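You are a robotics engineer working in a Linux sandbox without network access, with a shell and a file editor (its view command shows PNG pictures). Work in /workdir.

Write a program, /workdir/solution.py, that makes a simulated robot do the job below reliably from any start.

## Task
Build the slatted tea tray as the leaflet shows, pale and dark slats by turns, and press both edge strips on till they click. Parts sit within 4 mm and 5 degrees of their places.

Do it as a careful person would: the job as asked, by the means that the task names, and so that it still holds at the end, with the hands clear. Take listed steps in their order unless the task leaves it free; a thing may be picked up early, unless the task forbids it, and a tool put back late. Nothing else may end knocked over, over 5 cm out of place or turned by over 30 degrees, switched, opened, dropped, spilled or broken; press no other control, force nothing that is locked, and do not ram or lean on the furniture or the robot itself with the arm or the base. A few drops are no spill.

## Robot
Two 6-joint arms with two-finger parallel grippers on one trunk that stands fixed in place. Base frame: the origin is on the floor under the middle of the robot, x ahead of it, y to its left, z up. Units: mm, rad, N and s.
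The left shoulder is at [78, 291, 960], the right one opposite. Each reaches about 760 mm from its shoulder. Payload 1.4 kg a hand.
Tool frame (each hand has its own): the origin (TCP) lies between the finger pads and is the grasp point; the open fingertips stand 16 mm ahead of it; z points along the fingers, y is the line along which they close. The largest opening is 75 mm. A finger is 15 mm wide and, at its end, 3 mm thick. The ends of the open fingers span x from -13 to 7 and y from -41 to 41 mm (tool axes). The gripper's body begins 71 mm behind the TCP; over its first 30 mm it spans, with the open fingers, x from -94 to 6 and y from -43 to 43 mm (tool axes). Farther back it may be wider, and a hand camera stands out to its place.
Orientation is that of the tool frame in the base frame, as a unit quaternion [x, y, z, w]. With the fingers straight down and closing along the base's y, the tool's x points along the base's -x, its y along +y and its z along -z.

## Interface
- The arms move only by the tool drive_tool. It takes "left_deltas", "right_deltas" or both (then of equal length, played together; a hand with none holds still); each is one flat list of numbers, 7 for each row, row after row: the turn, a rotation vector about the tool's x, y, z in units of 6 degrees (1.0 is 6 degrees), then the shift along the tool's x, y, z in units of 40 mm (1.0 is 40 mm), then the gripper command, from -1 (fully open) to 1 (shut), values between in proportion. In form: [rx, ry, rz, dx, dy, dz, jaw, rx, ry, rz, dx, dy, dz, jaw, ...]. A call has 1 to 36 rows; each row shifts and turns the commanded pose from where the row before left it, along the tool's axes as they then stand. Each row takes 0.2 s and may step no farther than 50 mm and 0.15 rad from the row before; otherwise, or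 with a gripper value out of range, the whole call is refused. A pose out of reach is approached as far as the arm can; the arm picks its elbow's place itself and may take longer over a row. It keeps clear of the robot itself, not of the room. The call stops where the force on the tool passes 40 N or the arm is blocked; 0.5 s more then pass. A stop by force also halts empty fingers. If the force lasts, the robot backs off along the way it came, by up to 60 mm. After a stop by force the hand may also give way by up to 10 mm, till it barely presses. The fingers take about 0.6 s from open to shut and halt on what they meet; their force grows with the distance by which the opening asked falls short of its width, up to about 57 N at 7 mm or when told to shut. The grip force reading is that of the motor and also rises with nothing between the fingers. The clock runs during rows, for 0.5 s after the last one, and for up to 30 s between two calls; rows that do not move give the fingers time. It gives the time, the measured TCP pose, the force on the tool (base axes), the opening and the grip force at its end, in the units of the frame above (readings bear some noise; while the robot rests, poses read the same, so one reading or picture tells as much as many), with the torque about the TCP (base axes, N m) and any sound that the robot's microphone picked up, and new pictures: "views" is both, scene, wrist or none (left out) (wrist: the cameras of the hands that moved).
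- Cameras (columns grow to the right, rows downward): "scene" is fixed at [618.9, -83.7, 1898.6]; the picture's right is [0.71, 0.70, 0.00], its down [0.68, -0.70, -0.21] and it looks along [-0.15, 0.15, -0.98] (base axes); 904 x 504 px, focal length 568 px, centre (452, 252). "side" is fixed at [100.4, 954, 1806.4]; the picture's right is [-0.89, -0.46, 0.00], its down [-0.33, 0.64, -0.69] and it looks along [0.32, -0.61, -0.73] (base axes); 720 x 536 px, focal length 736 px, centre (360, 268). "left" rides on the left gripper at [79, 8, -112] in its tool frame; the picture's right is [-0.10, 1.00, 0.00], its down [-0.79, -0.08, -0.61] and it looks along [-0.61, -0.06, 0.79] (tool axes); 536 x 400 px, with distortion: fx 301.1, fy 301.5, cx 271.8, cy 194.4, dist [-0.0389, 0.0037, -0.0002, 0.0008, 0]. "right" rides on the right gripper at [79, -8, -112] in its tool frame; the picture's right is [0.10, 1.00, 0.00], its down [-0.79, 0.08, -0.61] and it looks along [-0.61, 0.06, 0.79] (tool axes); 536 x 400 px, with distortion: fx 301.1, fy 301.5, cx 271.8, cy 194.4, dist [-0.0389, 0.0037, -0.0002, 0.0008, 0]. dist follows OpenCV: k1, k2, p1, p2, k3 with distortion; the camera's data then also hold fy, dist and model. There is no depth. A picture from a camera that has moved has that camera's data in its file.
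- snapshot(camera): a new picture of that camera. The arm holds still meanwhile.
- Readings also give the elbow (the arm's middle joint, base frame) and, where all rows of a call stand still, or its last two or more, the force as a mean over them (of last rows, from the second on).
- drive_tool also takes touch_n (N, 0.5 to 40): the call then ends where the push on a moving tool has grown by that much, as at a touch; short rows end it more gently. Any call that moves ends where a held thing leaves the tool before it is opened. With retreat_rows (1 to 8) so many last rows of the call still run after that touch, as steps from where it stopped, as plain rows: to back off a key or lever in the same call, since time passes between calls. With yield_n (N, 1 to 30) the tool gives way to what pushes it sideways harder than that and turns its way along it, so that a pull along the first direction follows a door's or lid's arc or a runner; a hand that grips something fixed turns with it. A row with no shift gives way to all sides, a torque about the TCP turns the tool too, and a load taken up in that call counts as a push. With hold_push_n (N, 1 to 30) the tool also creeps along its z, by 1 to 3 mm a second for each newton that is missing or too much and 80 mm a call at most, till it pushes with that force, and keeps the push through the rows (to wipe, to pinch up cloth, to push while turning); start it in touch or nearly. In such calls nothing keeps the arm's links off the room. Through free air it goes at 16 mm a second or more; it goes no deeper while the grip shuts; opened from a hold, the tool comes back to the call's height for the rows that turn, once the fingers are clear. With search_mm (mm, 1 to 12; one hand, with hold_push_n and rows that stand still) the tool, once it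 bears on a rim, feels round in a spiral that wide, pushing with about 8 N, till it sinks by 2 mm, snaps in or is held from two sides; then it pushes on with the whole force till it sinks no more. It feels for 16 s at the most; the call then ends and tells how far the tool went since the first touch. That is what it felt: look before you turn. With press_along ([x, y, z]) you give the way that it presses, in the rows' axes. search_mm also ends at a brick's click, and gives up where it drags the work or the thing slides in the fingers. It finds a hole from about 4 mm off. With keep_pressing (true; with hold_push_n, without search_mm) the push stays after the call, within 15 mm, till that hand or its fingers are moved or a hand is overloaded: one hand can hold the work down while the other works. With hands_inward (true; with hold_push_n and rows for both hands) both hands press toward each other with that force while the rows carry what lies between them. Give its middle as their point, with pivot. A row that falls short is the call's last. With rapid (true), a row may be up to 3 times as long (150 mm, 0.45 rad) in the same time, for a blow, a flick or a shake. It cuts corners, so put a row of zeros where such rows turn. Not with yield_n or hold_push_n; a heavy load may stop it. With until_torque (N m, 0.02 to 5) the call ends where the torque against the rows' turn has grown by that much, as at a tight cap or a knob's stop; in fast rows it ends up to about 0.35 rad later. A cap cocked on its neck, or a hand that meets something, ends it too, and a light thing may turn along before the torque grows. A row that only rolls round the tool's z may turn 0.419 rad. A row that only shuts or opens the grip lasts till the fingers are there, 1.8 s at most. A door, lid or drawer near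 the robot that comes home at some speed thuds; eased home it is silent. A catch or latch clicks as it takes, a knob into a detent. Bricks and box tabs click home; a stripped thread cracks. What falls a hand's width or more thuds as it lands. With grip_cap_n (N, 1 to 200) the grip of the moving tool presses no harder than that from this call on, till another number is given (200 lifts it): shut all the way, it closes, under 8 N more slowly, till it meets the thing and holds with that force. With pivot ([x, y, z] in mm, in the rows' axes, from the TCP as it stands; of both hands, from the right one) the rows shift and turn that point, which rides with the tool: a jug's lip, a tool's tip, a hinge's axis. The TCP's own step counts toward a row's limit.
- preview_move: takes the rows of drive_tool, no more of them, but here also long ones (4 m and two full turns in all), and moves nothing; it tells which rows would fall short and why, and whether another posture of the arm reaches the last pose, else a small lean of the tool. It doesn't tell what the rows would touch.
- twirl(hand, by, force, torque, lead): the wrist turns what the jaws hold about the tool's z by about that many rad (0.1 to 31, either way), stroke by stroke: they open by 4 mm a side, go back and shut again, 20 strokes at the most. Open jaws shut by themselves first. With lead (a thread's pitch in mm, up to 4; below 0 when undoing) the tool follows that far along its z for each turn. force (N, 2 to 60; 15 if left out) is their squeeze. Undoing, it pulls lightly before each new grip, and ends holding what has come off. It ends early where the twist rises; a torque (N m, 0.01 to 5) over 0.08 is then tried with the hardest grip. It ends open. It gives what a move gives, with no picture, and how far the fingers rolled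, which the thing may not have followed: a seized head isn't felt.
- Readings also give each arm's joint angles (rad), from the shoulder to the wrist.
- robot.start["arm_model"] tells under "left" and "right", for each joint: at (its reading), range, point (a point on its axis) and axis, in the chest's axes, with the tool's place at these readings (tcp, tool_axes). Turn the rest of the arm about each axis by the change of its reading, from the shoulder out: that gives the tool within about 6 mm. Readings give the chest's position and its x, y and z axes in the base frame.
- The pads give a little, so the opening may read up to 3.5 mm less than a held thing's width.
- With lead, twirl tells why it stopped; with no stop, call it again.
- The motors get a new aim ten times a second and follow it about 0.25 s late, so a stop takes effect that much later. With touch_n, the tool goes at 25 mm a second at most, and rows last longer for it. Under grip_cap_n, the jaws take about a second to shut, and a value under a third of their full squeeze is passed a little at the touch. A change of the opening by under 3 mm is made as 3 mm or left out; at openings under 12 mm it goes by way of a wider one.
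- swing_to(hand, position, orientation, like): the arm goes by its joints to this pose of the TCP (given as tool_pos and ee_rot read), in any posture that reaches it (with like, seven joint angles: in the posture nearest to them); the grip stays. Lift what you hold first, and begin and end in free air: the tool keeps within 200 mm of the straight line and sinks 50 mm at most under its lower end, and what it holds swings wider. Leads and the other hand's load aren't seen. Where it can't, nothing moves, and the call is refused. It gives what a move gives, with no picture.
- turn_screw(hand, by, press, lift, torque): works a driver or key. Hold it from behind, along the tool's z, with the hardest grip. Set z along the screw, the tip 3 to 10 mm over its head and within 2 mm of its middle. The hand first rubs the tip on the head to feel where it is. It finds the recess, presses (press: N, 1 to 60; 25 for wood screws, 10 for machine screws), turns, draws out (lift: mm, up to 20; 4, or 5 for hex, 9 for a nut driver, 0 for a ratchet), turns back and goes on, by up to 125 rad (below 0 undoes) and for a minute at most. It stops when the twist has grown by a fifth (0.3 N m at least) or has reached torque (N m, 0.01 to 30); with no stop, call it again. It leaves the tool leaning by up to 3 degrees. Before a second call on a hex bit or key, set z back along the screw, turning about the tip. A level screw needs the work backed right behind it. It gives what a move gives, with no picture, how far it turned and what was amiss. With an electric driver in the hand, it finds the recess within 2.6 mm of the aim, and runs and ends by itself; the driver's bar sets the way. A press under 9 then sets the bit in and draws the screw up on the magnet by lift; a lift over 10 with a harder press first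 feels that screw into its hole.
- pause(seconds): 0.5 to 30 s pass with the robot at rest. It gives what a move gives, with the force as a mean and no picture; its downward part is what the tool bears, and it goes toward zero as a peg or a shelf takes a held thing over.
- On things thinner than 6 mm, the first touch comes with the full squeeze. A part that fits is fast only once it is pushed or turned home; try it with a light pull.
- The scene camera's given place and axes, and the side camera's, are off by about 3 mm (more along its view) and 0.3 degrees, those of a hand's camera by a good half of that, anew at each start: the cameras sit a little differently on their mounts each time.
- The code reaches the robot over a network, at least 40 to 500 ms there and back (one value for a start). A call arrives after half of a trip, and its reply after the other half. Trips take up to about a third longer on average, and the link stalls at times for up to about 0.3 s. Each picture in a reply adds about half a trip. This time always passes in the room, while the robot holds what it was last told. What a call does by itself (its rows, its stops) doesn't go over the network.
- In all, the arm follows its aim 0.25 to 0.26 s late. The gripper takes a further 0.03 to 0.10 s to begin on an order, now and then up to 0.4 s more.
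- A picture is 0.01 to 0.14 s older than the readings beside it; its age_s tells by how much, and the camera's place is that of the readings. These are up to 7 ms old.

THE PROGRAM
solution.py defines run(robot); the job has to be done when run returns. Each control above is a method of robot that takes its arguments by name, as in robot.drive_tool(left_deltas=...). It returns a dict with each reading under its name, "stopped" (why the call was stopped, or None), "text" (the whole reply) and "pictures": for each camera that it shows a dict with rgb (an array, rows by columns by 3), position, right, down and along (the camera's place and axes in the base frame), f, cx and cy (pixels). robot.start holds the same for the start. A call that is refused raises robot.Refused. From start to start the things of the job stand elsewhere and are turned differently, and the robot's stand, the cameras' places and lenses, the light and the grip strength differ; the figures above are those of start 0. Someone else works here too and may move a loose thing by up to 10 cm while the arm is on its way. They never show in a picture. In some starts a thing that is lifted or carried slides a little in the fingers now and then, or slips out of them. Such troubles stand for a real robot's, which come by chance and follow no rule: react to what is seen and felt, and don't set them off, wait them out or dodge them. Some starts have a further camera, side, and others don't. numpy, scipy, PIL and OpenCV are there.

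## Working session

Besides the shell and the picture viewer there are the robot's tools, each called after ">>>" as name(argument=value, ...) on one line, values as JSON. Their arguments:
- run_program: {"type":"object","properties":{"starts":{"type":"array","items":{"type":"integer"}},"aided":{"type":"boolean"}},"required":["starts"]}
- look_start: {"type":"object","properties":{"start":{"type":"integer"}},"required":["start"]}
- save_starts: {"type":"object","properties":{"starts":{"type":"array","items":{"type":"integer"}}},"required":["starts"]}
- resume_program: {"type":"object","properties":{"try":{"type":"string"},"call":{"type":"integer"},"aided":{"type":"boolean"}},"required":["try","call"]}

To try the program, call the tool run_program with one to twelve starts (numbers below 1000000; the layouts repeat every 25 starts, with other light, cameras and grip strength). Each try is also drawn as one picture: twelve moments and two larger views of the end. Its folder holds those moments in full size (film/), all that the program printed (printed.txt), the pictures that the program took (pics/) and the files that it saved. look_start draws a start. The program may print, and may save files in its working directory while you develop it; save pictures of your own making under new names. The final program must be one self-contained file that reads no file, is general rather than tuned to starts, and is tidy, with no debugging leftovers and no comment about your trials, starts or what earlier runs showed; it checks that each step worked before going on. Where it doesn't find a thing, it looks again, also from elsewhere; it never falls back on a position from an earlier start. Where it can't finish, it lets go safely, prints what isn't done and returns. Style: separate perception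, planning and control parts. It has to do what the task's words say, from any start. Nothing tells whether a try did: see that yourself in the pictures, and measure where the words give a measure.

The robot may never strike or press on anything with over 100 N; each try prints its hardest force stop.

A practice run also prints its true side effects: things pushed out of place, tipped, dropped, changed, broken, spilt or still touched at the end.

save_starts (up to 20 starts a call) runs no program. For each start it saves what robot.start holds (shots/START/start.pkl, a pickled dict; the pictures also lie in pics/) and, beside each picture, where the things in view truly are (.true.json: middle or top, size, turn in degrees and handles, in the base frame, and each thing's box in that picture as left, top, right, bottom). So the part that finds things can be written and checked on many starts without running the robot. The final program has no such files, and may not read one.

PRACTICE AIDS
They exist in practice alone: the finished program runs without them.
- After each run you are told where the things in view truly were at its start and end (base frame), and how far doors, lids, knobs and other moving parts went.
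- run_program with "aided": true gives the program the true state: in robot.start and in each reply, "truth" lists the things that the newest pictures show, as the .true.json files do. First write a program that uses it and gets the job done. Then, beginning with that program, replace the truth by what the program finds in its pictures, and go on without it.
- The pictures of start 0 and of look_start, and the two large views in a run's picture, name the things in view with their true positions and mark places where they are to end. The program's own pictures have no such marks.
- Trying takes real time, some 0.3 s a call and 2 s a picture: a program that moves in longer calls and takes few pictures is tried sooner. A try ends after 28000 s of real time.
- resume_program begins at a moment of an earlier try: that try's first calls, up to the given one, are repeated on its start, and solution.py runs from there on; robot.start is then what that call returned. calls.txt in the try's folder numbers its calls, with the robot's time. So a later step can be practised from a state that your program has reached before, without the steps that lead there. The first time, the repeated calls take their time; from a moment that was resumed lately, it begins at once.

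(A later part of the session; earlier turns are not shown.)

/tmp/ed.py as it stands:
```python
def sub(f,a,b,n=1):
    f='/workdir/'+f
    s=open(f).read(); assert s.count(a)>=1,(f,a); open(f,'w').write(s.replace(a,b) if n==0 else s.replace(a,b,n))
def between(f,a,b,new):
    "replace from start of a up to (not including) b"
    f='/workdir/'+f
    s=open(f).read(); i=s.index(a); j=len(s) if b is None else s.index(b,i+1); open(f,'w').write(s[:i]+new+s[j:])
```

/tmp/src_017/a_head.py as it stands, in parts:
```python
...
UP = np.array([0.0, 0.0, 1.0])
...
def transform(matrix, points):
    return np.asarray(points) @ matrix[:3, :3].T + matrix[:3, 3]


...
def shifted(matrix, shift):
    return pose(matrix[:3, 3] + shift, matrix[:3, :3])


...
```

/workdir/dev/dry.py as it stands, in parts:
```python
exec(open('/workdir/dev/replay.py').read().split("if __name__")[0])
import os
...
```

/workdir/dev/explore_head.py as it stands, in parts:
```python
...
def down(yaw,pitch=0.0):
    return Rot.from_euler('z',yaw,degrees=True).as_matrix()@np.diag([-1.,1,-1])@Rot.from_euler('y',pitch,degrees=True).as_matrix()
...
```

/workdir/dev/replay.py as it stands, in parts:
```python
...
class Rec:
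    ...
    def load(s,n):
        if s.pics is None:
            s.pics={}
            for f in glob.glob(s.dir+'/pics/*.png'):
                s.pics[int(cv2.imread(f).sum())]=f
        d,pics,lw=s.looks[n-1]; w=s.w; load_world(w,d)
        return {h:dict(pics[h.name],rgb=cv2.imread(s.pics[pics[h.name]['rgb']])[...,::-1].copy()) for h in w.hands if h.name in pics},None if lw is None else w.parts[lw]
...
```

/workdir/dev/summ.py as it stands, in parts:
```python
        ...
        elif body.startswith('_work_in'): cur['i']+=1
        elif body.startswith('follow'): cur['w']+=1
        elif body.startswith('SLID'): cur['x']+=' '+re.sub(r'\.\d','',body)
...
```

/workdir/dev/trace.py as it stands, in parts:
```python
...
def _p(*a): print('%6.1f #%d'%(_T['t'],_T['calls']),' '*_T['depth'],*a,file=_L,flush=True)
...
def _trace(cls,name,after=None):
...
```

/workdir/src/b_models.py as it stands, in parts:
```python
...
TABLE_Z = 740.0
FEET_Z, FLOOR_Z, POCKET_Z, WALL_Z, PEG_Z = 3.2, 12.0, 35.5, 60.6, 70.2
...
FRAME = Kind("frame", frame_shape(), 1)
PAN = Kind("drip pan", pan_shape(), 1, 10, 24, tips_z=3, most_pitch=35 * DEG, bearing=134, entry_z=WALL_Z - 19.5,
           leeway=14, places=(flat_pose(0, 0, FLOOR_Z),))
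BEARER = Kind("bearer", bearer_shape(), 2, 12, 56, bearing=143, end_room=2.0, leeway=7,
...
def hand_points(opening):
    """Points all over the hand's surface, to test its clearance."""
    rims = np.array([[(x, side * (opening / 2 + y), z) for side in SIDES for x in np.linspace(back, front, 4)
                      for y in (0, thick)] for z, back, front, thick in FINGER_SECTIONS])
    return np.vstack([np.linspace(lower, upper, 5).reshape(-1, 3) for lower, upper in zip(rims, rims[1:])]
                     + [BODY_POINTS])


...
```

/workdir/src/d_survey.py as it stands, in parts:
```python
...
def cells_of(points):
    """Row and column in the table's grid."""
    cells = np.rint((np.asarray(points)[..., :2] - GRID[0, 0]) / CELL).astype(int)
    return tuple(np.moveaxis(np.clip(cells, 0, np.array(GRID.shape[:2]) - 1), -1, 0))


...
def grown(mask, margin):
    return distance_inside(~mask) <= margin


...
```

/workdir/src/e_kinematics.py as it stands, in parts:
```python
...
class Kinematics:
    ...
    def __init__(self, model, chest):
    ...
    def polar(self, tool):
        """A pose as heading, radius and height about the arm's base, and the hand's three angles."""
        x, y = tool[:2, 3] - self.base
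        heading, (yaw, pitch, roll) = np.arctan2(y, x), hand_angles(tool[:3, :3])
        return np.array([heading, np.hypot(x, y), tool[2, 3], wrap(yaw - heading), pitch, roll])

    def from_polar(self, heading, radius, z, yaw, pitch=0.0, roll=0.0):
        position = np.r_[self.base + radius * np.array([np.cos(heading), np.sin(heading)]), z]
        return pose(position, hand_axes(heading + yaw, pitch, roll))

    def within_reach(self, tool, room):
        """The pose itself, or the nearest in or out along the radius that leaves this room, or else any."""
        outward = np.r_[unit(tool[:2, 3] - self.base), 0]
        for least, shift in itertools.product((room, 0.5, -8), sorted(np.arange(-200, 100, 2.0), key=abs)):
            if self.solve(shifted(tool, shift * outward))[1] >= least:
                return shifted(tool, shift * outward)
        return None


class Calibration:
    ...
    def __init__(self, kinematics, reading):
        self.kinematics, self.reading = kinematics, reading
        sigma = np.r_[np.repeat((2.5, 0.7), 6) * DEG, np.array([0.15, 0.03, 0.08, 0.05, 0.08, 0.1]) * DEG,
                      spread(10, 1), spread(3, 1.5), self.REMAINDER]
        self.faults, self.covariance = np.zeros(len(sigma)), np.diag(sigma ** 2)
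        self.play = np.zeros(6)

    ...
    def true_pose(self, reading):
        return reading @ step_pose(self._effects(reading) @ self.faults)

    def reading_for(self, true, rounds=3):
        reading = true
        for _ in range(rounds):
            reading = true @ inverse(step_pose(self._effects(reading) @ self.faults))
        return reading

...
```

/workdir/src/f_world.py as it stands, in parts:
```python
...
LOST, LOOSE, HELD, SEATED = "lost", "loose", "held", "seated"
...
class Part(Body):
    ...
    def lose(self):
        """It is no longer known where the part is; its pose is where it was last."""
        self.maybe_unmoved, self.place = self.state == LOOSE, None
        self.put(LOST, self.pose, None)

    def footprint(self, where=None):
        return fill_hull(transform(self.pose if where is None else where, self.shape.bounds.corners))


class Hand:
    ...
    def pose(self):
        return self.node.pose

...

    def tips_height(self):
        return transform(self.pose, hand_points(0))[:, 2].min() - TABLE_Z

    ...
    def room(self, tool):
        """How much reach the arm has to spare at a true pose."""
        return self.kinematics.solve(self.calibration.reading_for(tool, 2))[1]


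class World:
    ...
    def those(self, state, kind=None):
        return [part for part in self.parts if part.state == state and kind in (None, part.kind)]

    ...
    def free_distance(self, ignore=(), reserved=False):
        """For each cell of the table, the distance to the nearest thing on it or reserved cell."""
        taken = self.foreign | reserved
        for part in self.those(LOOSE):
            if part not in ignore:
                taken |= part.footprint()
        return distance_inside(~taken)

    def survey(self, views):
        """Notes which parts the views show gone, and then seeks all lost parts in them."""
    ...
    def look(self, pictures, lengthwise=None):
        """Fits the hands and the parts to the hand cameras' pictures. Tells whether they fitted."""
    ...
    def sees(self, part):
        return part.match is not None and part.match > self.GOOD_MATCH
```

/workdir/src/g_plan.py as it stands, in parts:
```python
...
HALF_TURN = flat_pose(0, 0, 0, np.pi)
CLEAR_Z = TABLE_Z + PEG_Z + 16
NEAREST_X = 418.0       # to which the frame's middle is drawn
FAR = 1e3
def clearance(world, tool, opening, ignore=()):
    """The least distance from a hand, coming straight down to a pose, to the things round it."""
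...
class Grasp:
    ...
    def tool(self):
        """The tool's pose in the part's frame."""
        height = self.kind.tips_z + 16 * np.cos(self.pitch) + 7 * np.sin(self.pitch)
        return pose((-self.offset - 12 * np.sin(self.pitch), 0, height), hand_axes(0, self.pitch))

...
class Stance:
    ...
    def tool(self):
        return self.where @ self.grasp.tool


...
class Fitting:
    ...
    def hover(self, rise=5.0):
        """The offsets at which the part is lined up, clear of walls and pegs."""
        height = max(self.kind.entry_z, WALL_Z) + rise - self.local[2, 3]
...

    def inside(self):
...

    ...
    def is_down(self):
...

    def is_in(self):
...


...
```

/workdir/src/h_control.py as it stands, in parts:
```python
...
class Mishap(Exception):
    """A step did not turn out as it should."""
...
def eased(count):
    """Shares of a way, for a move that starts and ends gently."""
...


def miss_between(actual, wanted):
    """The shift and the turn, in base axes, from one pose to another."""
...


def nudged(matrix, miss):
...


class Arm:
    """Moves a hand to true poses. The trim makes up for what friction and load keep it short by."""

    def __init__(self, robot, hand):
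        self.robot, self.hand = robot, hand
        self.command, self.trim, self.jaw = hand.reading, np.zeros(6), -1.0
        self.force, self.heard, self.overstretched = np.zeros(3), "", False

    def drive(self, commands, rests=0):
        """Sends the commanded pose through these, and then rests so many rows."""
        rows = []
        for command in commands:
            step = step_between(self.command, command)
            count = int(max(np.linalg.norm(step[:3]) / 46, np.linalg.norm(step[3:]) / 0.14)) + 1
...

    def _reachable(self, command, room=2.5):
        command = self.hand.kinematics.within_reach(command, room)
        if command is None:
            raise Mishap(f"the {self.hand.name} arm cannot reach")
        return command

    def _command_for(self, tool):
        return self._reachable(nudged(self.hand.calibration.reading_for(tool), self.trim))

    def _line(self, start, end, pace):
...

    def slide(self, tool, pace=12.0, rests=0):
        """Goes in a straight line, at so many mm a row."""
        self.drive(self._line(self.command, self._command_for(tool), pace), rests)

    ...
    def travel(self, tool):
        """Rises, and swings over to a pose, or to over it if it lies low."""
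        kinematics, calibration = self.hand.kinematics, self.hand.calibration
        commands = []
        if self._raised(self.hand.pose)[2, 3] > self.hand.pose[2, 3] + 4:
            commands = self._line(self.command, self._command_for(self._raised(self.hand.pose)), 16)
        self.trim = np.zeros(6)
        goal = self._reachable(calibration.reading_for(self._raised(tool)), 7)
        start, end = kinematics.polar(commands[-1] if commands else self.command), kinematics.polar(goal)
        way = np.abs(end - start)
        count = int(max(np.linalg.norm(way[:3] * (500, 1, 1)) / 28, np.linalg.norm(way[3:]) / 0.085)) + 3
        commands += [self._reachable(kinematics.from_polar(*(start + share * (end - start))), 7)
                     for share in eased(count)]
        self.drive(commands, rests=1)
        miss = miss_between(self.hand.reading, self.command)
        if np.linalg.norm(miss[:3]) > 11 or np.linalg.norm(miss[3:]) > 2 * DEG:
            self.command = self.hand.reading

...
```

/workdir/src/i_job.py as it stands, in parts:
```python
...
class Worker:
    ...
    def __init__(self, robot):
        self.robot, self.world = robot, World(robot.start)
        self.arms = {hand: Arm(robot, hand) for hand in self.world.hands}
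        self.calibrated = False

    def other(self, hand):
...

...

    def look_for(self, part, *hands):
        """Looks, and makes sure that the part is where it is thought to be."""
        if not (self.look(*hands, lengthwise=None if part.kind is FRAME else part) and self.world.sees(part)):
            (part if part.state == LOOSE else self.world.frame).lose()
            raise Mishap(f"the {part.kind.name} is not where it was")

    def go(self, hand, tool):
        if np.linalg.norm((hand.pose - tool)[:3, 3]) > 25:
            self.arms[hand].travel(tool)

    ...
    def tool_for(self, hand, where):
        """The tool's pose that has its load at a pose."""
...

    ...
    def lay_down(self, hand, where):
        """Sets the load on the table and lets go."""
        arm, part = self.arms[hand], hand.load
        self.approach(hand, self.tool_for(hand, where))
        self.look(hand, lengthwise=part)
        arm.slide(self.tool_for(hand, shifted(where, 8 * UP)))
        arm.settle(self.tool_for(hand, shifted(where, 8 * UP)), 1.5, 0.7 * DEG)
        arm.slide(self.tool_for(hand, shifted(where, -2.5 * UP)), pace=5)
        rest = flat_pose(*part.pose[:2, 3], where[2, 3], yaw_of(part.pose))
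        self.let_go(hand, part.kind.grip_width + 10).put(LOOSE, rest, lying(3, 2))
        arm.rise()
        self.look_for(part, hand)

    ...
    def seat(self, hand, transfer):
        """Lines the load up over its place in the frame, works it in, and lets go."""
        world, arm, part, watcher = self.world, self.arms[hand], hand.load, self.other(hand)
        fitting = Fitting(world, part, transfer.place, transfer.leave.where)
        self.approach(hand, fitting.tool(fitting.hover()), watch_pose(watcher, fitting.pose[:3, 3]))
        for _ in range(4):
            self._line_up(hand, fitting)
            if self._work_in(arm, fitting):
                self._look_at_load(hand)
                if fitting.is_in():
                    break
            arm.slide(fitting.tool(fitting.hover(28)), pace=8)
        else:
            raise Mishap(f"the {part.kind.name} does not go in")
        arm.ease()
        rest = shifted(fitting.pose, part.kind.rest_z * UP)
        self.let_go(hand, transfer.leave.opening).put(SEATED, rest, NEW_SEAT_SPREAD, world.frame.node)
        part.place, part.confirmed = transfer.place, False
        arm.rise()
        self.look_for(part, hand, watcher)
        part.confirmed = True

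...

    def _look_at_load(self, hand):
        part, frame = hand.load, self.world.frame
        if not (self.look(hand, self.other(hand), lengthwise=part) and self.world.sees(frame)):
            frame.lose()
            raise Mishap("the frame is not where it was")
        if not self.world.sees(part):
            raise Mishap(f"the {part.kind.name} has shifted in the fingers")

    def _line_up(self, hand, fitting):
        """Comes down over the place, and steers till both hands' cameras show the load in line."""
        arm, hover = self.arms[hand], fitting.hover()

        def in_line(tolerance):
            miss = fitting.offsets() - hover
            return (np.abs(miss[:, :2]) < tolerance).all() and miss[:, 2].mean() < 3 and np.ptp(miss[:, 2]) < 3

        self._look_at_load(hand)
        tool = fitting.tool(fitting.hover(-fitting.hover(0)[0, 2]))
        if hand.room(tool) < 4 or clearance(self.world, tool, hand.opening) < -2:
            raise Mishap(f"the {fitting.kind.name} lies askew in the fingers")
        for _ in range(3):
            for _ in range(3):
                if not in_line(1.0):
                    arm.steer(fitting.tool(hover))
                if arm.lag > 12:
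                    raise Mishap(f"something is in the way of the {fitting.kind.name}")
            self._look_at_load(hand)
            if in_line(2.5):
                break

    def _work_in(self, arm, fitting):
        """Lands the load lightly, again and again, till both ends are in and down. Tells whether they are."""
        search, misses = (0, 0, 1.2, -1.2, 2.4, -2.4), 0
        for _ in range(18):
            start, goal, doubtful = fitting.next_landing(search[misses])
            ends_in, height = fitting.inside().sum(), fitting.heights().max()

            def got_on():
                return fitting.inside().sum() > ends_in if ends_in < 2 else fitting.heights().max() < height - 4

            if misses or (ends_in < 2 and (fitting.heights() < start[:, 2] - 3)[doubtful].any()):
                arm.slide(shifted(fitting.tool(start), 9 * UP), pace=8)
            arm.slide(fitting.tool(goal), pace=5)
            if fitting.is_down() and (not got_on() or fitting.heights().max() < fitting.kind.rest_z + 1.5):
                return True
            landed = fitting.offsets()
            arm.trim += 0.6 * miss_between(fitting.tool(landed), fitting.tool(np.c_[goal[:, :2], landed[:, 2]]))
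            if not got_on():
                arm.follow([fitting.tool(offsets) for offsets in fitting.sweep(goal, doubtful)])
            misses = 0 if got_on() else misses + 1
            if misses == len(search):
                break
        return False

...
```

View /tmp/m.png

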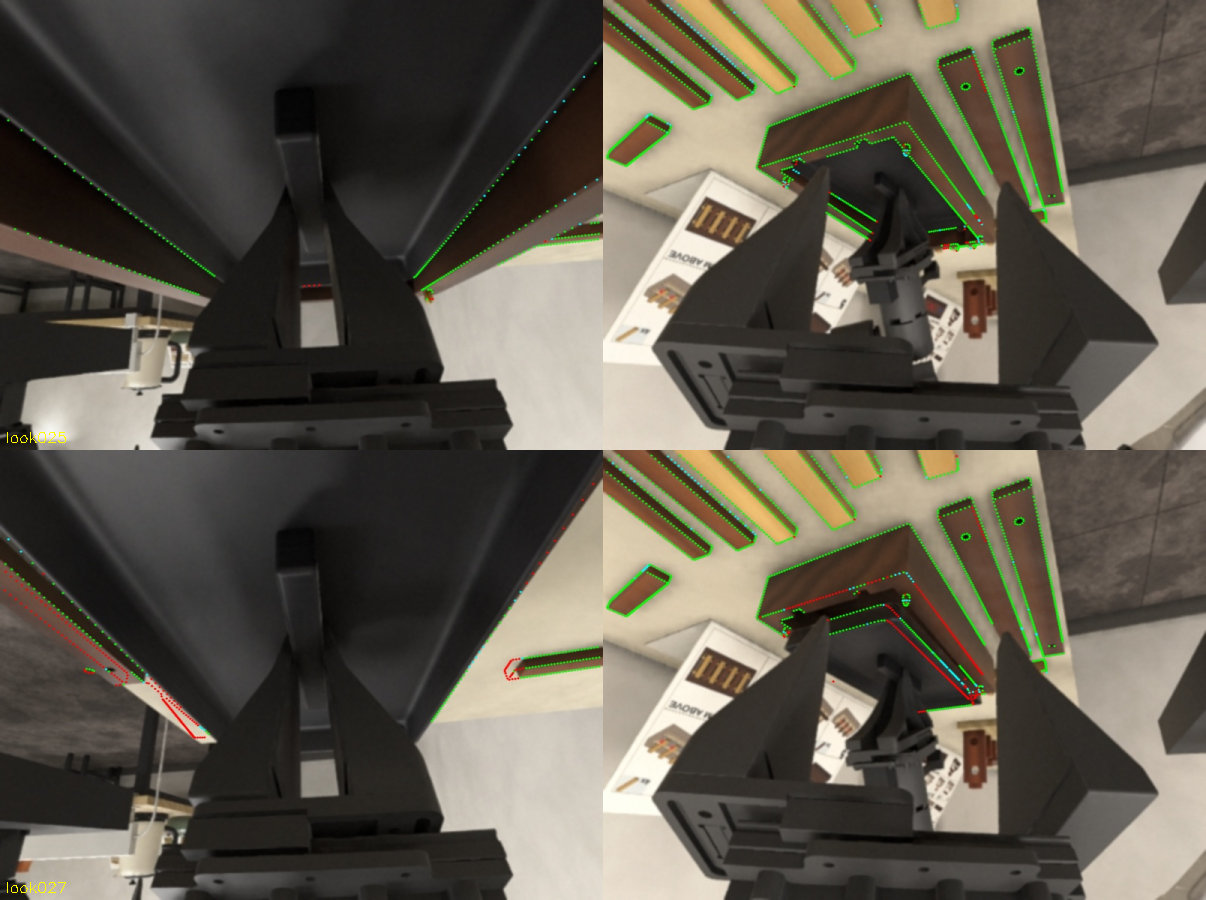

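```bash
cd /workdir && cat > /tmp/e1.py <<'EOF'
import sys; sys.path.insert(0,'/workdir/dev')
from ed import *
sub('src/e_kinematics.py','(room, 0.5, -8)','(room, 0.5, -8, -15)')
sub('src/b_models.py','leeway=14,','leeway=19,')
sub('src/g_plan.py','''CLEAR_Z = TABLE_Z + PEG_Z + 16
''','''CLEAR_Z = TABLE_Z + PEG_Z + 16      # over the kit's parts
HIGH_Z = TABLE_Z + 195              # over other things on the table
''')
sub('src/g_plan.py','''NEAREST_X = 418.0       # to which''','''NEAREST_X = 418.0                   # to which''')
sub('src/f_world.py','''        taken = self.foreign | reserved
        for part in self.those(LOOSE):
            if part not in ignore:
                taken |= part.footprint()
''','''        taken = self.foreign | reserved
        for part in self.those(LOOSE):
            if part not in ignore:
                taken |= part.footprint()
        for part in self.those(LOST):
            taken |= grown(part.footprint(), 60)
''')
sub('src/h_control.py','''    def __init__(self, robot, hand):
        self.robot, self.hand = robot, hand
''','''    def __init__(self, robot, world, hand):
        self.robot, self.world, self.hand = robot, world, hand
''')
sub('src/i_job.py','Arm(robot, hand)','Arm(robot, self.world, hand)')
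sub('src/h_control.py','''    def _command_for(self, tool):
        return self._reachable(nudged(self.hand.calibration.reading_for(tool), self.trim))
''','''    def _command_for(self, tool, room=LEAST_ROOM):
        return self._reachable(nudged(self.hand.calibration.reading_for(tool), self.trim), room)
''')
sub('src/h_control.py','def _reachable(self, command, room=2.5):','def _reachable(self, command, room=LEAST_ROOM):')
sub('src/h_control.py','''what friction and load keep it short by."""

''','''what friction and load keep it short by."""

    LEAST_ROOM, CALM_ROOM = 2.5, 7.0    # of reach; a nearly straight arm sways

''')
between('src/h_control.py','    def slide(self, tool, pace=12.0, rests=0):','        miss = miss_between(self.hand.reading, self.command)\n        if np.linalg.norm(miss[:3]) > 11','''    def slide(self, tool, pace=12.0, rests=0, room=LEAST_ROOM):
        """Goes in a straight line, at so many mm a row."""
        self.drive(self._line(self.command, self._command_for(tool, room), pace), rests)

    def _raised(self, tool, floor=CLEAR_Z):
        """The pose, lifted if need be till the hand and its load are over a height."""
        return shifted(tool, max(0, floor - transform(tool, self.hand.outline())[:, 2].min()) * UP)

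    def rise(self):
        self.slide(self._raised(self.hand.pose), pace=16)

    def _way_to(self, tool, floor):
        """Commands that rise over a height, swing round the arm's base, and come down toward a pose."""
        kinematics, calibration = self.hand.kinematics, self.hand.calibration
        lifted, commands = self._raised(self.hand.pose, floor), []
        if lifted[2, 3] > self.hand.pose[2, 3] + 4:
            commands = self._line(self.command, self._command_for(lifted), 16)
        over, goal = (self._reachable(calibration.reading_for(self._raised(tool, z)), self.CALM_ROOM)
                      for z in (floor, CLEAR_Z))
        start, end = kinematics.polar(commands[-1] if commands else self.command), kinematics.polar(over)
        way = np.abs(end - start)
        count = int(max(np.linalg.norm(way[:3] * (500, 1, 1)) / 28, np.linalg.norm(way[3:]) / 0.085)) + 3
        commands += [self._reachable(kinematics.from_polar(*(start + share * (end - start))), self.CALM_ROOM)
                     for share in eased(count)]
        return commands + (self._line(over, goal, 16) if over[2, 3] > goal[2, 3] + 1 else [])

    def _brushes_foreign_things(self, commands):
        outline = self.hand.outline()
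        points = np.vstack([transform(self.hand.calibration.true_pose(command), outline) for command in commands])
        return grown(self.world.foreign, 12)[cells_of(points[points[:, 2] < HIGH_Z])].any()

    def travel(self, tool):
        """Goes over to a pose, or to over it if it lies low; by a high way if other things stand near."""
        commands = self._way_to(tool, CLEAR_Z)
        if self._brushes_foreign_things(commands):
            commands = self._way_to(tool, HIGH_Z)
        self.trim = np.zeros(6)
        self.drive(commands, rests=1)
''')
sub('src/f_world.py','''    def tips_height(self):''','''    def outline(self):
        """Points all over the hand and its load, in the tool frame."""
        if not self.load:
            return hand_points(0)
        points = np.vstack([self.load.shape.bounds.corners, self.load.shape.points[::7]])
        return np.vstack([hand_points(0), transform(self.load.node.local, points)])

    def tips_height(self):''')
between('src/i_job.py','    def look_for(self, part, *hands):','    def go(self, hand, tool):','''    def look_for(self, part, *hands):
        """Looks, twice if need be, and makes sure that the part is where it is thought to be."""
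        lengthwise = None if part.kind is FRAME else part
        if not any(self.look(*hands, lengthwise=lengthwise) and self.world.sees(part) for _ in range(2)):
            (part if part.state == LOOSE else self.world.frame).lose()
            raise Mishap(f"the {part.kind.name} is not where it was")

''')
sub('src/i_job.py','''        arm.slide(self.tool_for(hand, shifted(where, 8 * UP)))
''','''        arm.slide(self.tool_for(hand, shifted(where, 8 * UP)))
        if arm.lag > 14:
            self.world.foreign |= part.footprint(where)
            raise Mishap(f"something is in the way of the {part.kind.name}")
''')
sub('src/i_job.py','''            if self._work_in(arm, fitting):
                self._look_at_load(hand)
                if fitting.is_in():
                    break
            arm.slide(fitting.tool(fitting.hover(28)), pace=8)
''','''            if self._lower_in(hand, fitting):
                break
            arm.slide(fitting.tool(fitting.hover(28)), pace=8, room=arm.CALM_ROOM)
''')
between('src/i_job.py','    def _look_at_load(self, hand):','    def _line_up(','''    def _look_at_load(self, hand):
        """Looks with both hands, twice if need be, and makes sure of the frame and the load."""
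        world, part = self.world, hand.load
        for _ in range(2):
            frame_seen = self.look(hand, self.other(hand), lengthwise=part) and world.sees(world.frame)
            if frame_seen and world.sees(part):
                return
        if frame_seen:
            raise Mishap(f"the {part.kind.name} has shifted in the fingers")
        world.frame.lose()
        raise Mishap("the frame is not where it was")

''')
sub('src/i_job.py','''        if hand.room(tool) < 4 or clearance(self.world, tool, hand.opening) < -2:
''','''        if min(hand.room(tool), hand.room(fitting.tool(hover))) < 4 or clearance(self.world, tool, hand.opening) < -2:
''')
sub('src/i_job.py','''    def _work_in(self, arm, fitting):''','''    def _lower_in(self, hand, fitting):
        """Works the load in, and once more if the pictures show it caught but not down. Tells whether it is in."""
        for _ in range(2):
            if not self._work_in(self.arms[hand], fitting):
                return False
            self._look_at_load(hand)
            if fitting.is_down() or not fitting.inside().all():
                break
        return fitting.is_in()

    def _work_in(self, arm, fitting):''')
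EOF
python3 /tmp/e1.py; cat >> dev/trace.py <<'EOF'
_trace(Arm,'_brushes_foreign_things',lambda self,r,c:r and _p('HIGH'))
EOF
python3 dev/build.py; python3 dev/lint.py; sed -i "s/elif body.startswith('follow'): cur\['w'\]+=1/elif body.startswith('follow'): cur['w']+=1\n        elif body.startswith('HIGH'): cur['x']+=' HIGH'/" dev/summ.py; for s in 38 40 41 44 46; do python3 dev/summ.py 032_start$s | grep -v "in1 w[012] lk[0-9-]* $\|in0 w0 lk[0-9-]* $" | cut -c1-210; done
```

```text
2284 lines
unused ['_', '__len__', 'run']
undefined []
long []
== 032_start38
L74 pan(575 358|5) left off0 p15 ->(423 2 752|-89) pl0 | 51s c24 in1 w0 lk17-22  seat[1.4 -1.5 -3.2 1.4 -0.4 -1.1]
L483 press_strip strip(347 1 802|-89) | 22s c12 in0 w0 lk90-90  SNAP
L528 press_strip strip(500 2 802|90) | 40s c17 in0 w0 lk97-97  SNAP
== 032_start40
L20 pan(493 393|5) left off0 p35 ->(539 48 752|-90) pl0 | 53s c23 in1 w0 lk7-13  seat[1.8 -0.8 -2.3 1.8 -0.7 -0.2]
L272 pale slat(503 -229|-90) right off20 p30 ->(422 155 788|1) pl3 | 52s c19 in1 w1 lk54-59  SLID [-0 0 0] [-0 -0. 0] 2s
L388 dark slat(718 -234|10) right off17 p43 ->(364 -176|-30) plNone | 34s c20 in0 w0 lk74-77  SLID [3 0 8] [0 -6 -0] 0s
L482 press_strip strip(350 43 802|-88) | 18s c9 in0 w0 lk90-90  SNAP
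L525 press_strip strip(501 46 802|-88) | 41s c19 in0 w0 lk97-97  SNAP
== 032_start41
L20 pan(481 391|7) left off8 p35 ->(548 52 752|-90) pl0 | 50s c21 in1 w0 lk7-13  seat[1.5 0.8 -2.2 1.4 1.5 0.2]
L384 dark slat(714 -312|43) right off58 p47 ->(364 -158|-30) plNone | 21s c11 in0 w0 lk78-79  !right arm: the dark slat slipped out
L492 press_strip strip(350 48 802|-89) | 19s c10 in0 w0 lk96-96  SNAP
L534 press_strip strip(502 48 802|-89) | 40s c18 in0 w0 lk103-103  SNAP
== 032_start44
L20 strip(347 88|83) left off0 p10 ->(316 86|-90) plNone | 36s c15 in0 w0 lk7-10  SLID [1. -0 -4] [-0. 0 0] 1s
L64 pull_frame (497 85|90) | 7s c1 in0 w0 lk15-15  !the frame is not where it was
L76 pan(498 436|5) left off0 p20 ->(522 77 752|-88) pl0 | 56s c19 in1 w0 lk16-21  seat[1. -0.3 -2.8 1. -0.2 -0.5]
L457 dark slat(753 -219|16) right off34 p47 ->(382 -122|0) plNone | 21s c8 in0 w0 lk86-87  !right arm: the dark slat slipped out
L539 press_strip strip(353 72 802|-90) | 21s c11 in0 w0 lk100-100  SNAP
L552 strip(489 435 739|0) left off0 p15 ->(505 71 801|-90) pl0 | 64s c27 in1 w3 lk101-106 
L592 press_strip strip(505 71 802|-90) | 44s c19 in0 w0 lk107-107  SNAP
== 032_start46
L20 pan(487 397|-4) left off16 p30 ->(546 51 752|-85) pl0 | 42s c16 in1 w0 lk7-12  seat[2.2 -0.6 -2.7 2.2 -0. -0.4]
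L101 bearer(502 273|-2) left off0 p10 ->(385 44 775|-89) pl0 | 44s c19 in1 w0 lk23-28  SLID [0 -0 -0] [0 -0 -0] 6s
L236 pale slat(326 -215|-66) right off0 p20 ->(425 83 788|1) pl1 | 55s c25 in1 w3 lk47-52 
L435 dark slat(529 -245|-84) right off13 p25 ->(424 120 788|0) pl0 | 63s c25 in1 w3 lk81-86 
L501 press_strip strip(349 44 802|-88) | 19s c11 in0 w0 lk93-93  SNAP
L541 press_strip strip(502 47 802|-88) | 39s c17 in0 w0 lk100-100  SNAP
```

```bash
cd /workdir && dev/b
```

```text
2423 lines
```

>>> run_program(starts=[43,48,39,26,28,29,30,31])

```text
start 43: the program ran to its end; ended at 1054 s after 611 calls; force stops 0; side effects: none; picture: runs/033_start43/film.png
truly, at the start (base frame, mm): tea tray frame middle [543.0, 148.0, 775.0], turned -91.0 degrees; drip pan middle [454.0, 504.0, 751.0], turned 0.0 degrees; notched bearer middle [520.0, 399.0, 750.0], turned 1.0 degrees; notched bearer middle [555.0, 341.0, 750.0], turned -8.0 degrees; pale slat middle [337.0, -125.0, 746.0], turned -63.0 degrees; dark slat middle [550.0, -165.0, 746.0], turned -89.0 degrees; pale slat middle [407.0, -138.0, 746.0], turned -89.0 degrees; dark slat middle [609.0, -134.0, 746.0], turned -94.0 degrees; pale slat middle [453.0, -147.0, 746.0], turned -87.0 degrees; dark slat middle [686.0, -50.0, 746.0], turned -75.0 degrees; pale slat middle [497.0, -142.0, 746.0], turned -88.0 degrees; edge strip middle [343.0, 117.0, 746.0], turned -95.0 degrees; edge strip middle [411.0, 145.0, 746.0], turned -90.0 degrees
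truly, at the end (base frame, mm): tea tray frame middle [432.0, 124.0, 775.0], turned -90.0 degrees; drip pan middle [433.0, 125.0, 763.0], turned -91.0 degrees; notched bearer middle [473.0, 125.0, 786.0], turned -91.0 degrees; notched bearer middle [392.0, 125.0, 786.0], turned -91.0 degrees; pale slat middle [432.0, 14.0, 794.0], turned 0.0 degrees; dark slat middle [431.0, 51.0, 794.0], turned -180.0 degrees; pale slat middle [431.0, 88.0, 794.0], turned 0.0 degrees; dark slat middle [433.0, 125.0, 794.0], turned 179.0 degrees; pale slat middle [432.0, 161.0, 794.0], turned 0.0 degrees; dark slat middle [432.0, 199.0, 794.0], turned -1.0 degrees; pale slat middle [432.0, 235.0, 794.0], turned 180.0 degrees; edge strip middle [356.0, 125.0, 807.0], turned -90.0 degrees; edge strip middle [508.0, 124.0, 807.0], turned -90.0 degrees; short upright middle [457.0, 630.0, 790.0], turned -90.0 degrees; short upright middle [457.0, 690.0, 790.0], turned -90.0 degrees; short upright middle [457.0, 750.0, 790.0], turned -90.0 degrees
Setback: left arm: the edge strip slipped out
The tray is built.
END cpu 118 wall 1013 12 seated 2 clicked

start 48: the program ran to its end; ended at 768 s after 464 calls; force stops 0; side effects: tt slat5 is still touched; picture: runs/033_start48/film.png
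truly, at the start (base frame, mm): tea tray frame middle [568.0, 89.0, 775.0], turned -98.0 degrees; drip pan middle [576.0, 436.0, 751.0], turned 2.0 degrees; notched bearer middle [565.0, 330.0, 750.0], turned -179.0 degrees; notched bearer middle [548.0, 289.0, 750.0], turned 0.0 degrees; pale slat middle [349.0, -174.0, 746.0], turned -104.0 degrees; dark slat middle [558.0, -205.0, 746.0], turned -86.0 degrees; pale slat middle [410.0, -203.0, 746.0], turned -91.0 degrees; dark slat middle [607.0, -177.0, 746.0], turned -91.0 degrees; pale slat middle [464.0, -180.0, 746.0], turned -88.0 degrees; dark slat middle [725.0, -179.0, 746.0], turned -28.0 degrees; pale slat middle [507.0, -180.0, 746.0], turned -91.0 degrees; edge strip middle [349.0, 167.0, 746.0], turned -92.0 degrees; edge strip middle [408.0, 111.0, 746.0], turned -89.0 degrees
truly, at the end (base frame, mm): tea tray frame middle [425.0, 90.0, 775.0], turned -89.0 degrees; drip pan middle [427.0, 91.0, 763.0], turned -89.0 degrees; notched bearer middle [385.0, 89.0, 786.0], turned 91.0 degrees; notched bearer middle [466.0, 91.0, 786.0], turned -89.0 degrees; pale slat middle [424.0, 52.0, 794.0], turned -179.0 degrees; dark slat middle [425.0, 16.0, 794.0], turned 1.0 degrees; pale slat middle [425.0, -21.0, 794.0], turned -179.0 degrees; dark slat middle [425.0, 90.0, 794.0], turned -179.0 degrees; pale slat middle [424.0, 127.0, 794.0], turned -179.0 degrees; dark slat middle [370.0, -116.0, 866.0], turned -14.0 degrees; pale slat middle [423.0, 200.0, 794.0], turned -179.0 degrees; edge strip middle [507.0, 387.0, 746.0], turned 0.0 degrees; edge strip middle [364.0, 604.0, 746.0], turned 105.0 degrees; short upright middle [457.0, 580.0, 790.0], turned -90.0 degrees; short upright middle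 [457.0, 640.0, 790.0], turned -90.0 degrees; short upright middle [457.0, 700.0, 790.0], turned -90.0 degrees
Setback: right arm: out of reach
Setback: there is no room to lay the dark slat down
Setback: there is no room to lay the dark slat down
Setback: there is no room to lay the dark slat down
Setback: there is no room to lay the dark slat down
Setback: there is no room to lay the dark slat down
Setback: there is no room to lay the dark slat down
Setback: there is no room to lay the dark slat down
Setback: there is no room to lay the dark slat down
Not done: 1 x dark slat not in place; 2 x edge strip not in place
END cpu 100 wall 784 9 seated 0 clicked

start 39: the program ran to its end; ended at 1211 s after 689 calls; force stops 1, the hardest at 40 N; side effects: none; picture: runs/033_start39/film.png
truly, at the start (base frame, mm): tea tray frame middle [582.0, 18.0, 775.0], turned 96.0 degrees; drip pan middle [542.0, 400.0, 751.0], turned 4.0 degrees; notched bearer middle [500.0, 285.0, 750.0], turned 5.0 degrees; notched bearer middle [476.0, 222.0, 750.0], turned 7.0 degrees; pale slat middle [353.0, -239.0, 746.0], turned -98.0 degrees; dark slat middle [566.0, -251.0, 746.0], turned -91.0 degrees; pale slat middle [415.0, -258.0, 746.0], turned -92.0 degrees; dark slat middle [617.0, -261.0, 746.0], turned -95.0 degrees; pale slat middle [462.0, -231.0, 746.0], turned -89.0 degrees; dark slat middle [774.0, -185.0, 746.0], turned -173.0 degrees; pale slat middle [522.0, -240.0, 746.0], turned -91.0 degrees; edge strip middle [359.0, 34.0, 746.0], turned -90.0 degrees; edge strip middle [408.0, 28.0, 746.0], turned -90.0 degrees
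truly, at the end (base frame, mm): tea tray frame middle [441.0, 11.0, 775.0], turned 91.0 degrees; drip pan middle [443.0, 11.0, 763.0], turned -89.0 degrees; notched bearer middle [401.0, 10.0, 786.0], turned -89.0 degrees; notched bearer middle [481.0, 11.0, 786.0], turned -89.0 degrees; pale slat middle [442.0, -100.0, 794.0], turned -179.0 degrees; dark slat middle [441.0, -63.0, 794.0], turned 1.0 degrees; pale slat middle [439.0, 48.0, 794.0], turned -179.0 degrees; dark slat middle [440.0, 11.0, 794.0], turned -179.0 degrees; pale slat middle [441.0, -26.0, 794.0], turned 1.0 degrees; dark slat middle [438.0, 85.0, 794.0], turned -179.0 degrees; pale slat middle [437.0, 122.0, 794.0], turned -179.0 degrees; edge strip middle [365.0, 9.0, 807.0], turned -89.0 degrees; edge strip middle [517.0, 12.0, 807.0], turned -89.0 degrees; short upright middle [457.0, 530.0, 790.0], turned -90.0 degrees; short upright middle [457.0, 590.0, 790.0], turned -90.0 degrees; short upright middle [457.0, 650.0, 790.0], turned -90.0 degrees
Setback: the edge strip is not where it was
Setback: right arm: stopped in row 1 (right hand): the force on the tool passed its limit at 40 N (the readings are from after the stop); the commanded pose is now the measured one
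The tray is built.
END cpu 127 wall 1261 12 seated 2 clicked

start 26: the program ran to its end; ended at 1180 s after 599 calls; force stops 0; side effects: none; picture: runs/033_start26/film.png
truly, at the start (base frame, mm): tea tray frame middle [568.0, 3.0, 775.0], turned -93.0 degrees; drip pan middle [516.0, 352.0, 751.0], turned 2.0 degrees; notched bearer middle [523.0, 226.0, 750.0], turned -4.0 degrees; notched bearer middle [499.0, 182.0, 750.0], turned -1.0 degrees; pale slat middle [346.0, -309.0, 746.0], turned 74.0 degrees; dark slat middle [572.0, -237.0, 746.0], turned -87.0 degrees; pale slat middle [407.0, -288.0, 746.0], turned -89.0 degrees; dark slat middle [645.0, -276.0, 746.0], turned -91.0 degrees; pale slat middle [455.0, -342.0, 746.0], turned 84.0 degrees; dark slat middle [763.0, -256.0, 746.0], turned 98.0 degrees; pale slat middle [512.0, -244.0, 746.0], turned -98.0 degrees; edge strip middle [353.0, -8.0, 746.0], turned -95.0 degrees; edge strip middle [417.0, -2.0, 746.0], turned -89.0 degrees; short upright middle [457.0, 480.0, 790.0], turned -90.0 degrees
truly, at the end (base frame, mm): tea tray frame middle [425.0, -6.0, 775.0], turned -89.0 degrees; drip pan middle [424.0, -5.0, 763.0], turned -89.0 degrees; notched bearer middle [385.0, -7.0, 786.0], turned -89.0 degrees; notched bearer middle [464.0, -5.0, 786.0], turned -89.0 degrees; pale slat middle [426.0, -117.0, 794.0], turned 1.0 degrees; dark slat middle [423.0, 68.0, 794.0], turned -179.0 degrees; pale slat middle [424.0, -43.0, 794.0], turned 1.0 degrees; dark slat middle [425.0, -80.0, 794.0], turned 1.0 degrees; pale slat middle [423.0, 31.0, 794.0], turned 1.0 degrees; dark slat middle [424.0, -6.0, 794.0], turned -179.0 degrees; pale slat middle [422.0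, 105.0, 794.0], turned -179.0 degrees; edge strip middle [501.0, -4.0, 807.0], turned -89.0 degrees; edge strip middle [349.0, -7.0, 807.0], turned -89.0 degrees; short upright middle [457.0, 540.0, 790.0], turned -90.0 degrees; short upright middle [457.0, 480.0, 790.0], turned -90.0 degrees; short upright middle [457.0, 600.0, 790.0], turned -90.0 degrees
Setback: the dark slat is not where it was
The tray is built.
END cpu 113 wall 1070 12 seated 2 clicked

start 28: the program ran to its end; ended at 960 s after 574 calls; force stops 0; side effects: none; picture: runs/033_start28/film.png
truly, at the start (base frame, mm): tea tray frame middle [585.0, 88.0, 775.0], turned -83.0 degrees; drip pan middle [473.0, 448.0, 751.0], turned 5.0 degrees; notched bearer middle [528.0, 334.0, 750.0], turned 1.0 degrees; notched bearer middle [515.0, 292.0, 750.0], turned 1.0 degrees; pale slat middle [346.0, -136.0, 746.0], turned -87.0 degrees; dark slat middle [550.0, -176.0, 746.0], turned -92.0 degrees; pale slat middle [394.0, -209.0, 746.0], turned -87.0 degrees; dark slat middle [600.0, -166.0, 746.0], turned -89.0 degrees; pale slat middle [456.0, -182.0, 746.0], turned -93.0 degrees; dark slat middle [732.0, -159.0, 746.0], turned 70.0 degrees; pale slat middle [507.0, -180.0, 746.0], turned -91.0 degrees; edge strip middle [334.0, 115.0, 746.0], turned -89.0 degrees; edge strip middle [434.0, 106.0, 746.0], turned -94.0 degrees; short upright middle [457.0, 580.0, 790.0], turned -90.0 degrees
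truly, at the end (base frame, mm): tea tray frame middle [426.0, 86.0, 775.0], turned -90.0 degrees; drip pan middle [428.0, 86.0, 763.0], turned -90.0 degrees; notched bearer middle [466.0, 85.0, 786.0], turned -90.0 degrees; notched bearer middle [386.0, 85.0, 786.0], turned -90.0 degrees; pale slat middle [424.0, 196.0, 794.0], turned 0.0 degrees; dark slat middle [425.0, 11.0, 794.0], turned -180.0 degrees; pale slat middle [426.0, 48.0, 794.0], turned -180.0 degrees; dark slat middle [425.0, 85.0, 794.0], turned -180.0 degrees; pale slat middle [425.0, -26.0, 794.0], turned -180.0 degrees; dark slat middle [425.0, 159.0, 794.0], turned 0.0 degrees; pale slat middle [427.0, 122.0, 794.0], turned -180.0 degrees; edge strip middle [350.0, 86.0, 807.0], turned -90.0 degrees; edge strip middle [502.0, 86.0, 807.0], turned -90.0 degrees; short upright middle [457.0, 580.0, 790.0], turned -90.0 degrees; short upright middle [457.0, 640.0, 790.0], turned -90.0 degrees; short upright middle [457.0, 700.0, 790.0], turned -90.0 degrees
Setback: left arm: the edge strip slipped out
The tray is built.
END cpu 116 wall 927 12 seated 2 clicked

start 29: the program ran to its end; ended at 1188 s after 652 calls; force stops 0; side effects: none; picture: runs/033_start29/film.png
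truly, at the start (base frame, mm): tea tray frame middle [573.0, 137.0, 775.0], turned 75.0 degrees; drip pan middle [490.0, 491.0, 751.0], turned 2.0 degrees; notched bearer middle [565.0, 376.0, 750.0], turned 0.0 degrees; notched bearer middle [524.0, 341.0, 750.0], turned 2.0 degrees; pale slat middle [358.0, -173.0, 746.0], turned -90.0 degrees; dark slat middle [556.0, -122.0, 746.0], turned -92.0 degrees; pale slat middle [401.0, -132.0, 746.0], turned -88.0 degrees; dark slat middle [633.0, -118.0, 746.0], turned -85.0 degrees; pale slat middle [459.0, -158.0, 746.0], turned -87.0 degrees; dark slat middle [774.0, -153.0, 746.0], turned 32.0 degrees; pale slat middle [506.0, -126.0, 746.0], turned -89.0 degrees; edge strip middle [344.0, 104.0, 746.0], turned -94.0 degrees; edge strip middle [405.0, 157.0, 746.0], turned -89.0 degrees
truly, at the end (base frame, mm): tea tray frame middle [419.0, 126.0, 775.0], turned 90.0 degrees; drip pan middle [419.0, 127.0, 763.0], turned -90.0 degrees; notched bearer middle [379.0, 127.0, 786.0], turned -90.0 degrees; notched bearer middle [459.0, 127.0, 786.0], turned -90.0 degrees; pale slat middle [418.0, 16.0, 794.0], turned 180.0 degrees; dark slat middle [418.0, 53.0, 794.0], turned -180.0 degrees; pale slat middle [418.0, 90.0, 794.0], turned 0.0 degrees; dark slat middle [418.0, 127.0, 794.0], turned 180.0 degrees; pale slat middle [421.0, 164.0, 794.0], turned 0.0 degrees; dark slat middle [419.0, 201.0, 794.0], turned -1.0 degrees; pale slat middle [419.0, 238.0, 794.0], turned 180.0 degrees; edge strip middle [343.0, 127.0, 807.0], turned -90.0 degrees; edge strip middle [495.0, 126.0, 807.0], turned -90.0 degrees; short upright middle [457.0, 630.0, 790.0], turned -90.0 degrees; short upright middle [457.0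, 690.0, 790.0], turned -90.0 degrees; short upright middle [457.0, 750.0, 790.0], turned -90.0 degrees
The tray is built.
END cpu 120 wall 1103 12 seated 2 clicked

start 30: the program ran to its end; ended at 1171 s after 620 calls; force stops 0; side effects: none; picture: runs/033_start30/film.png
truly, at the start (base frame, mm): tea tray frame middle [578.0, 133.0, 775.0], turned -91.0 degrees; drip pan middle [495.0, 497.0, 751.0], turned -4.0 degrees; notched bearer middle [541.0, 377.0, 750.0], turned 3.0 degrees; notched bearer middle [493.0, 337.0, 750.0], turned -1.0 degrees; pale slat middle [352.0, -155.0, 746.0], turned -94.0 degrees; dark slat middle [555.0, -150.0, 746.0], turned -92.0 degrees; pale slat middle [408.0, -135.0, 746.0], turned -94.0 degrees; dark slat middle [604.0, -156.0, 746.0], turned -89.0 degrees; pale slat middle [452.0, -137.0, 746.0], turned -91.0 degrees; dark slat middle [768.0, -133.0, 746.0], turned 100.0 degrees; pale slat middle [507.0, -143.0, 746.0], turned -86.0 degrees; edge strip middle [343.0, 157.0, 746.0], turned -90.0 degrees; edge strip middle [423.0, 156.0, 746.0], turned -90.0 degrees
truly, at the end (base frame, mm): tea tray frame middle [425.0, 127.0, 775.0], turned -90.0 degrees; drip pan middle [427.0, 128.0, 763.0], turned -90.0 degrees; notched bearer middle [385.0, 127.0, 786.0], turned -90.0 degrees; notched bearer middle [465.0, 127.0, 786.0], turned -90.0 degrees; pale slat middle [424.0, 90.0, 794.0], turned 180.0 degrees; dark slat middle [424.0, 52.0, 794.0], turned 180.0 degrees; pale slat middle [424.0, 16.0, 794.0], turned -180.0 degrees; dark slat middle [424.0, 127.0, 794.0], turned -180.0 degrees; pale slat middle [424.0, 164.0, 794.0], turned 0.0 degrees; dark slat middle [424.0, 201.0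, 794.0], turned 180.0 degrees; pale slat middle [425.0, 238.0, 794.0], turned 180.0 degrees; edge strip middle [349.0, 127.0, 807.0], turned -90.0 degrees; edge strip middle [501.0, 127.0, 807.0], turned -90.0 degrees; short upright middle [457.0, 630.0, 790.0], turned -90.0 degrees; short upright middle [457.0, 690.0, 790.0], turned -90.0 degrees; short upright middle [457.0, 750.0, 790.0], turned -90.0 degrees
The tray is built.
END cpu 110 wall 1059 12 seated 2 clicked

start 31: the program ran to its end; ended at 1062 s after 662 calls; force stops 0; side effects: none; picture: runs/033_start31/film.png
truly, at the start (base frame, mm): tea tray frame middle [581.0, 38.0, 775.0], turned -92.0 degrees; drip pan middle [461.0, 378.0, 751.0], turned 0.0 degrees; notched bearer middle [472.0, 275.0, 750.0], turned -4.0 degrees; notched bearer middle [520.0, 220.0, 750.0], turned 0.0 degrees; pale slat middle [333.0, -234.0, 746.0], turned -87.0 degrees; dark slat middle [557.0, -234.0, 746.0], turned -90.0 degrees; pale slat middle [412.0, -209.0, 746.0], turned -86.0 degrees; dark slat middle [623.0, -245.0, 746.0], turned -86.0 degrees; pale slat middle [457.0, -234.0, 746.0], turned -90.0 degrees; dark slat middle [765.0, -230.0, 746.0], turned 128.0 degrees; pale slat middle [503.0, -233.0, 746.0], turned -90.0 degrees; edge strip middle [333.0, 40.0, 746.0], turned -89.0 degrees; edge strip middle [420.0, 40.0, 746.0], turned -88.0 degrees
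truly, at the end (base frame, mm): tea tray frame middle [429.0, 36.0, 775.0], turned -90.0 degrees; drip pan middle [430.0, 37.0, 763.0], turned -90.0 degrees; notched bearer middle [470.0, 35.0, 786.0], turned -90.0 degrees; notched bearer middle [390.0, 35.0, 786.0], turned -90.0 degrees; pale slat middle [429.0, -76.0, 794.0], turned -180.0 degrees; dark slat middle [429.0, -39.0, 794.0], turned 0.0 degrees; pale slat middle [428.0, -2.0, 794.0], turned -180.0 degrees; dark slat middle [430.0, 35.0, 794.0], turned 0.0 degrees; pale slat middle [428.0, 72.0, 794.0], turned -180.0 degrees; dark slat middle [430.0, 109.0, 794.0], turned -180.0 degrees; pale slat middle [428.0, 146.0, 794.0], turned -179.0 degrees; edge strip middle [505.0, 36.0, 807.0], turned -90.0 degrees; edge strip middle [353.0, 36.0, 807.0], turned -90.0 degrees; short upright middle [457.0, 530.0, 790.0], turned -90.0 degrees; short upright middle [457.0, 590.0, 790.0], turned -90.0 degrees; short upright middle [457.0, 650.0, 790.0], turned -90.0 degrees
The tray is built.
END cpu 123 wall 1142 12 seated 2 clicked
```

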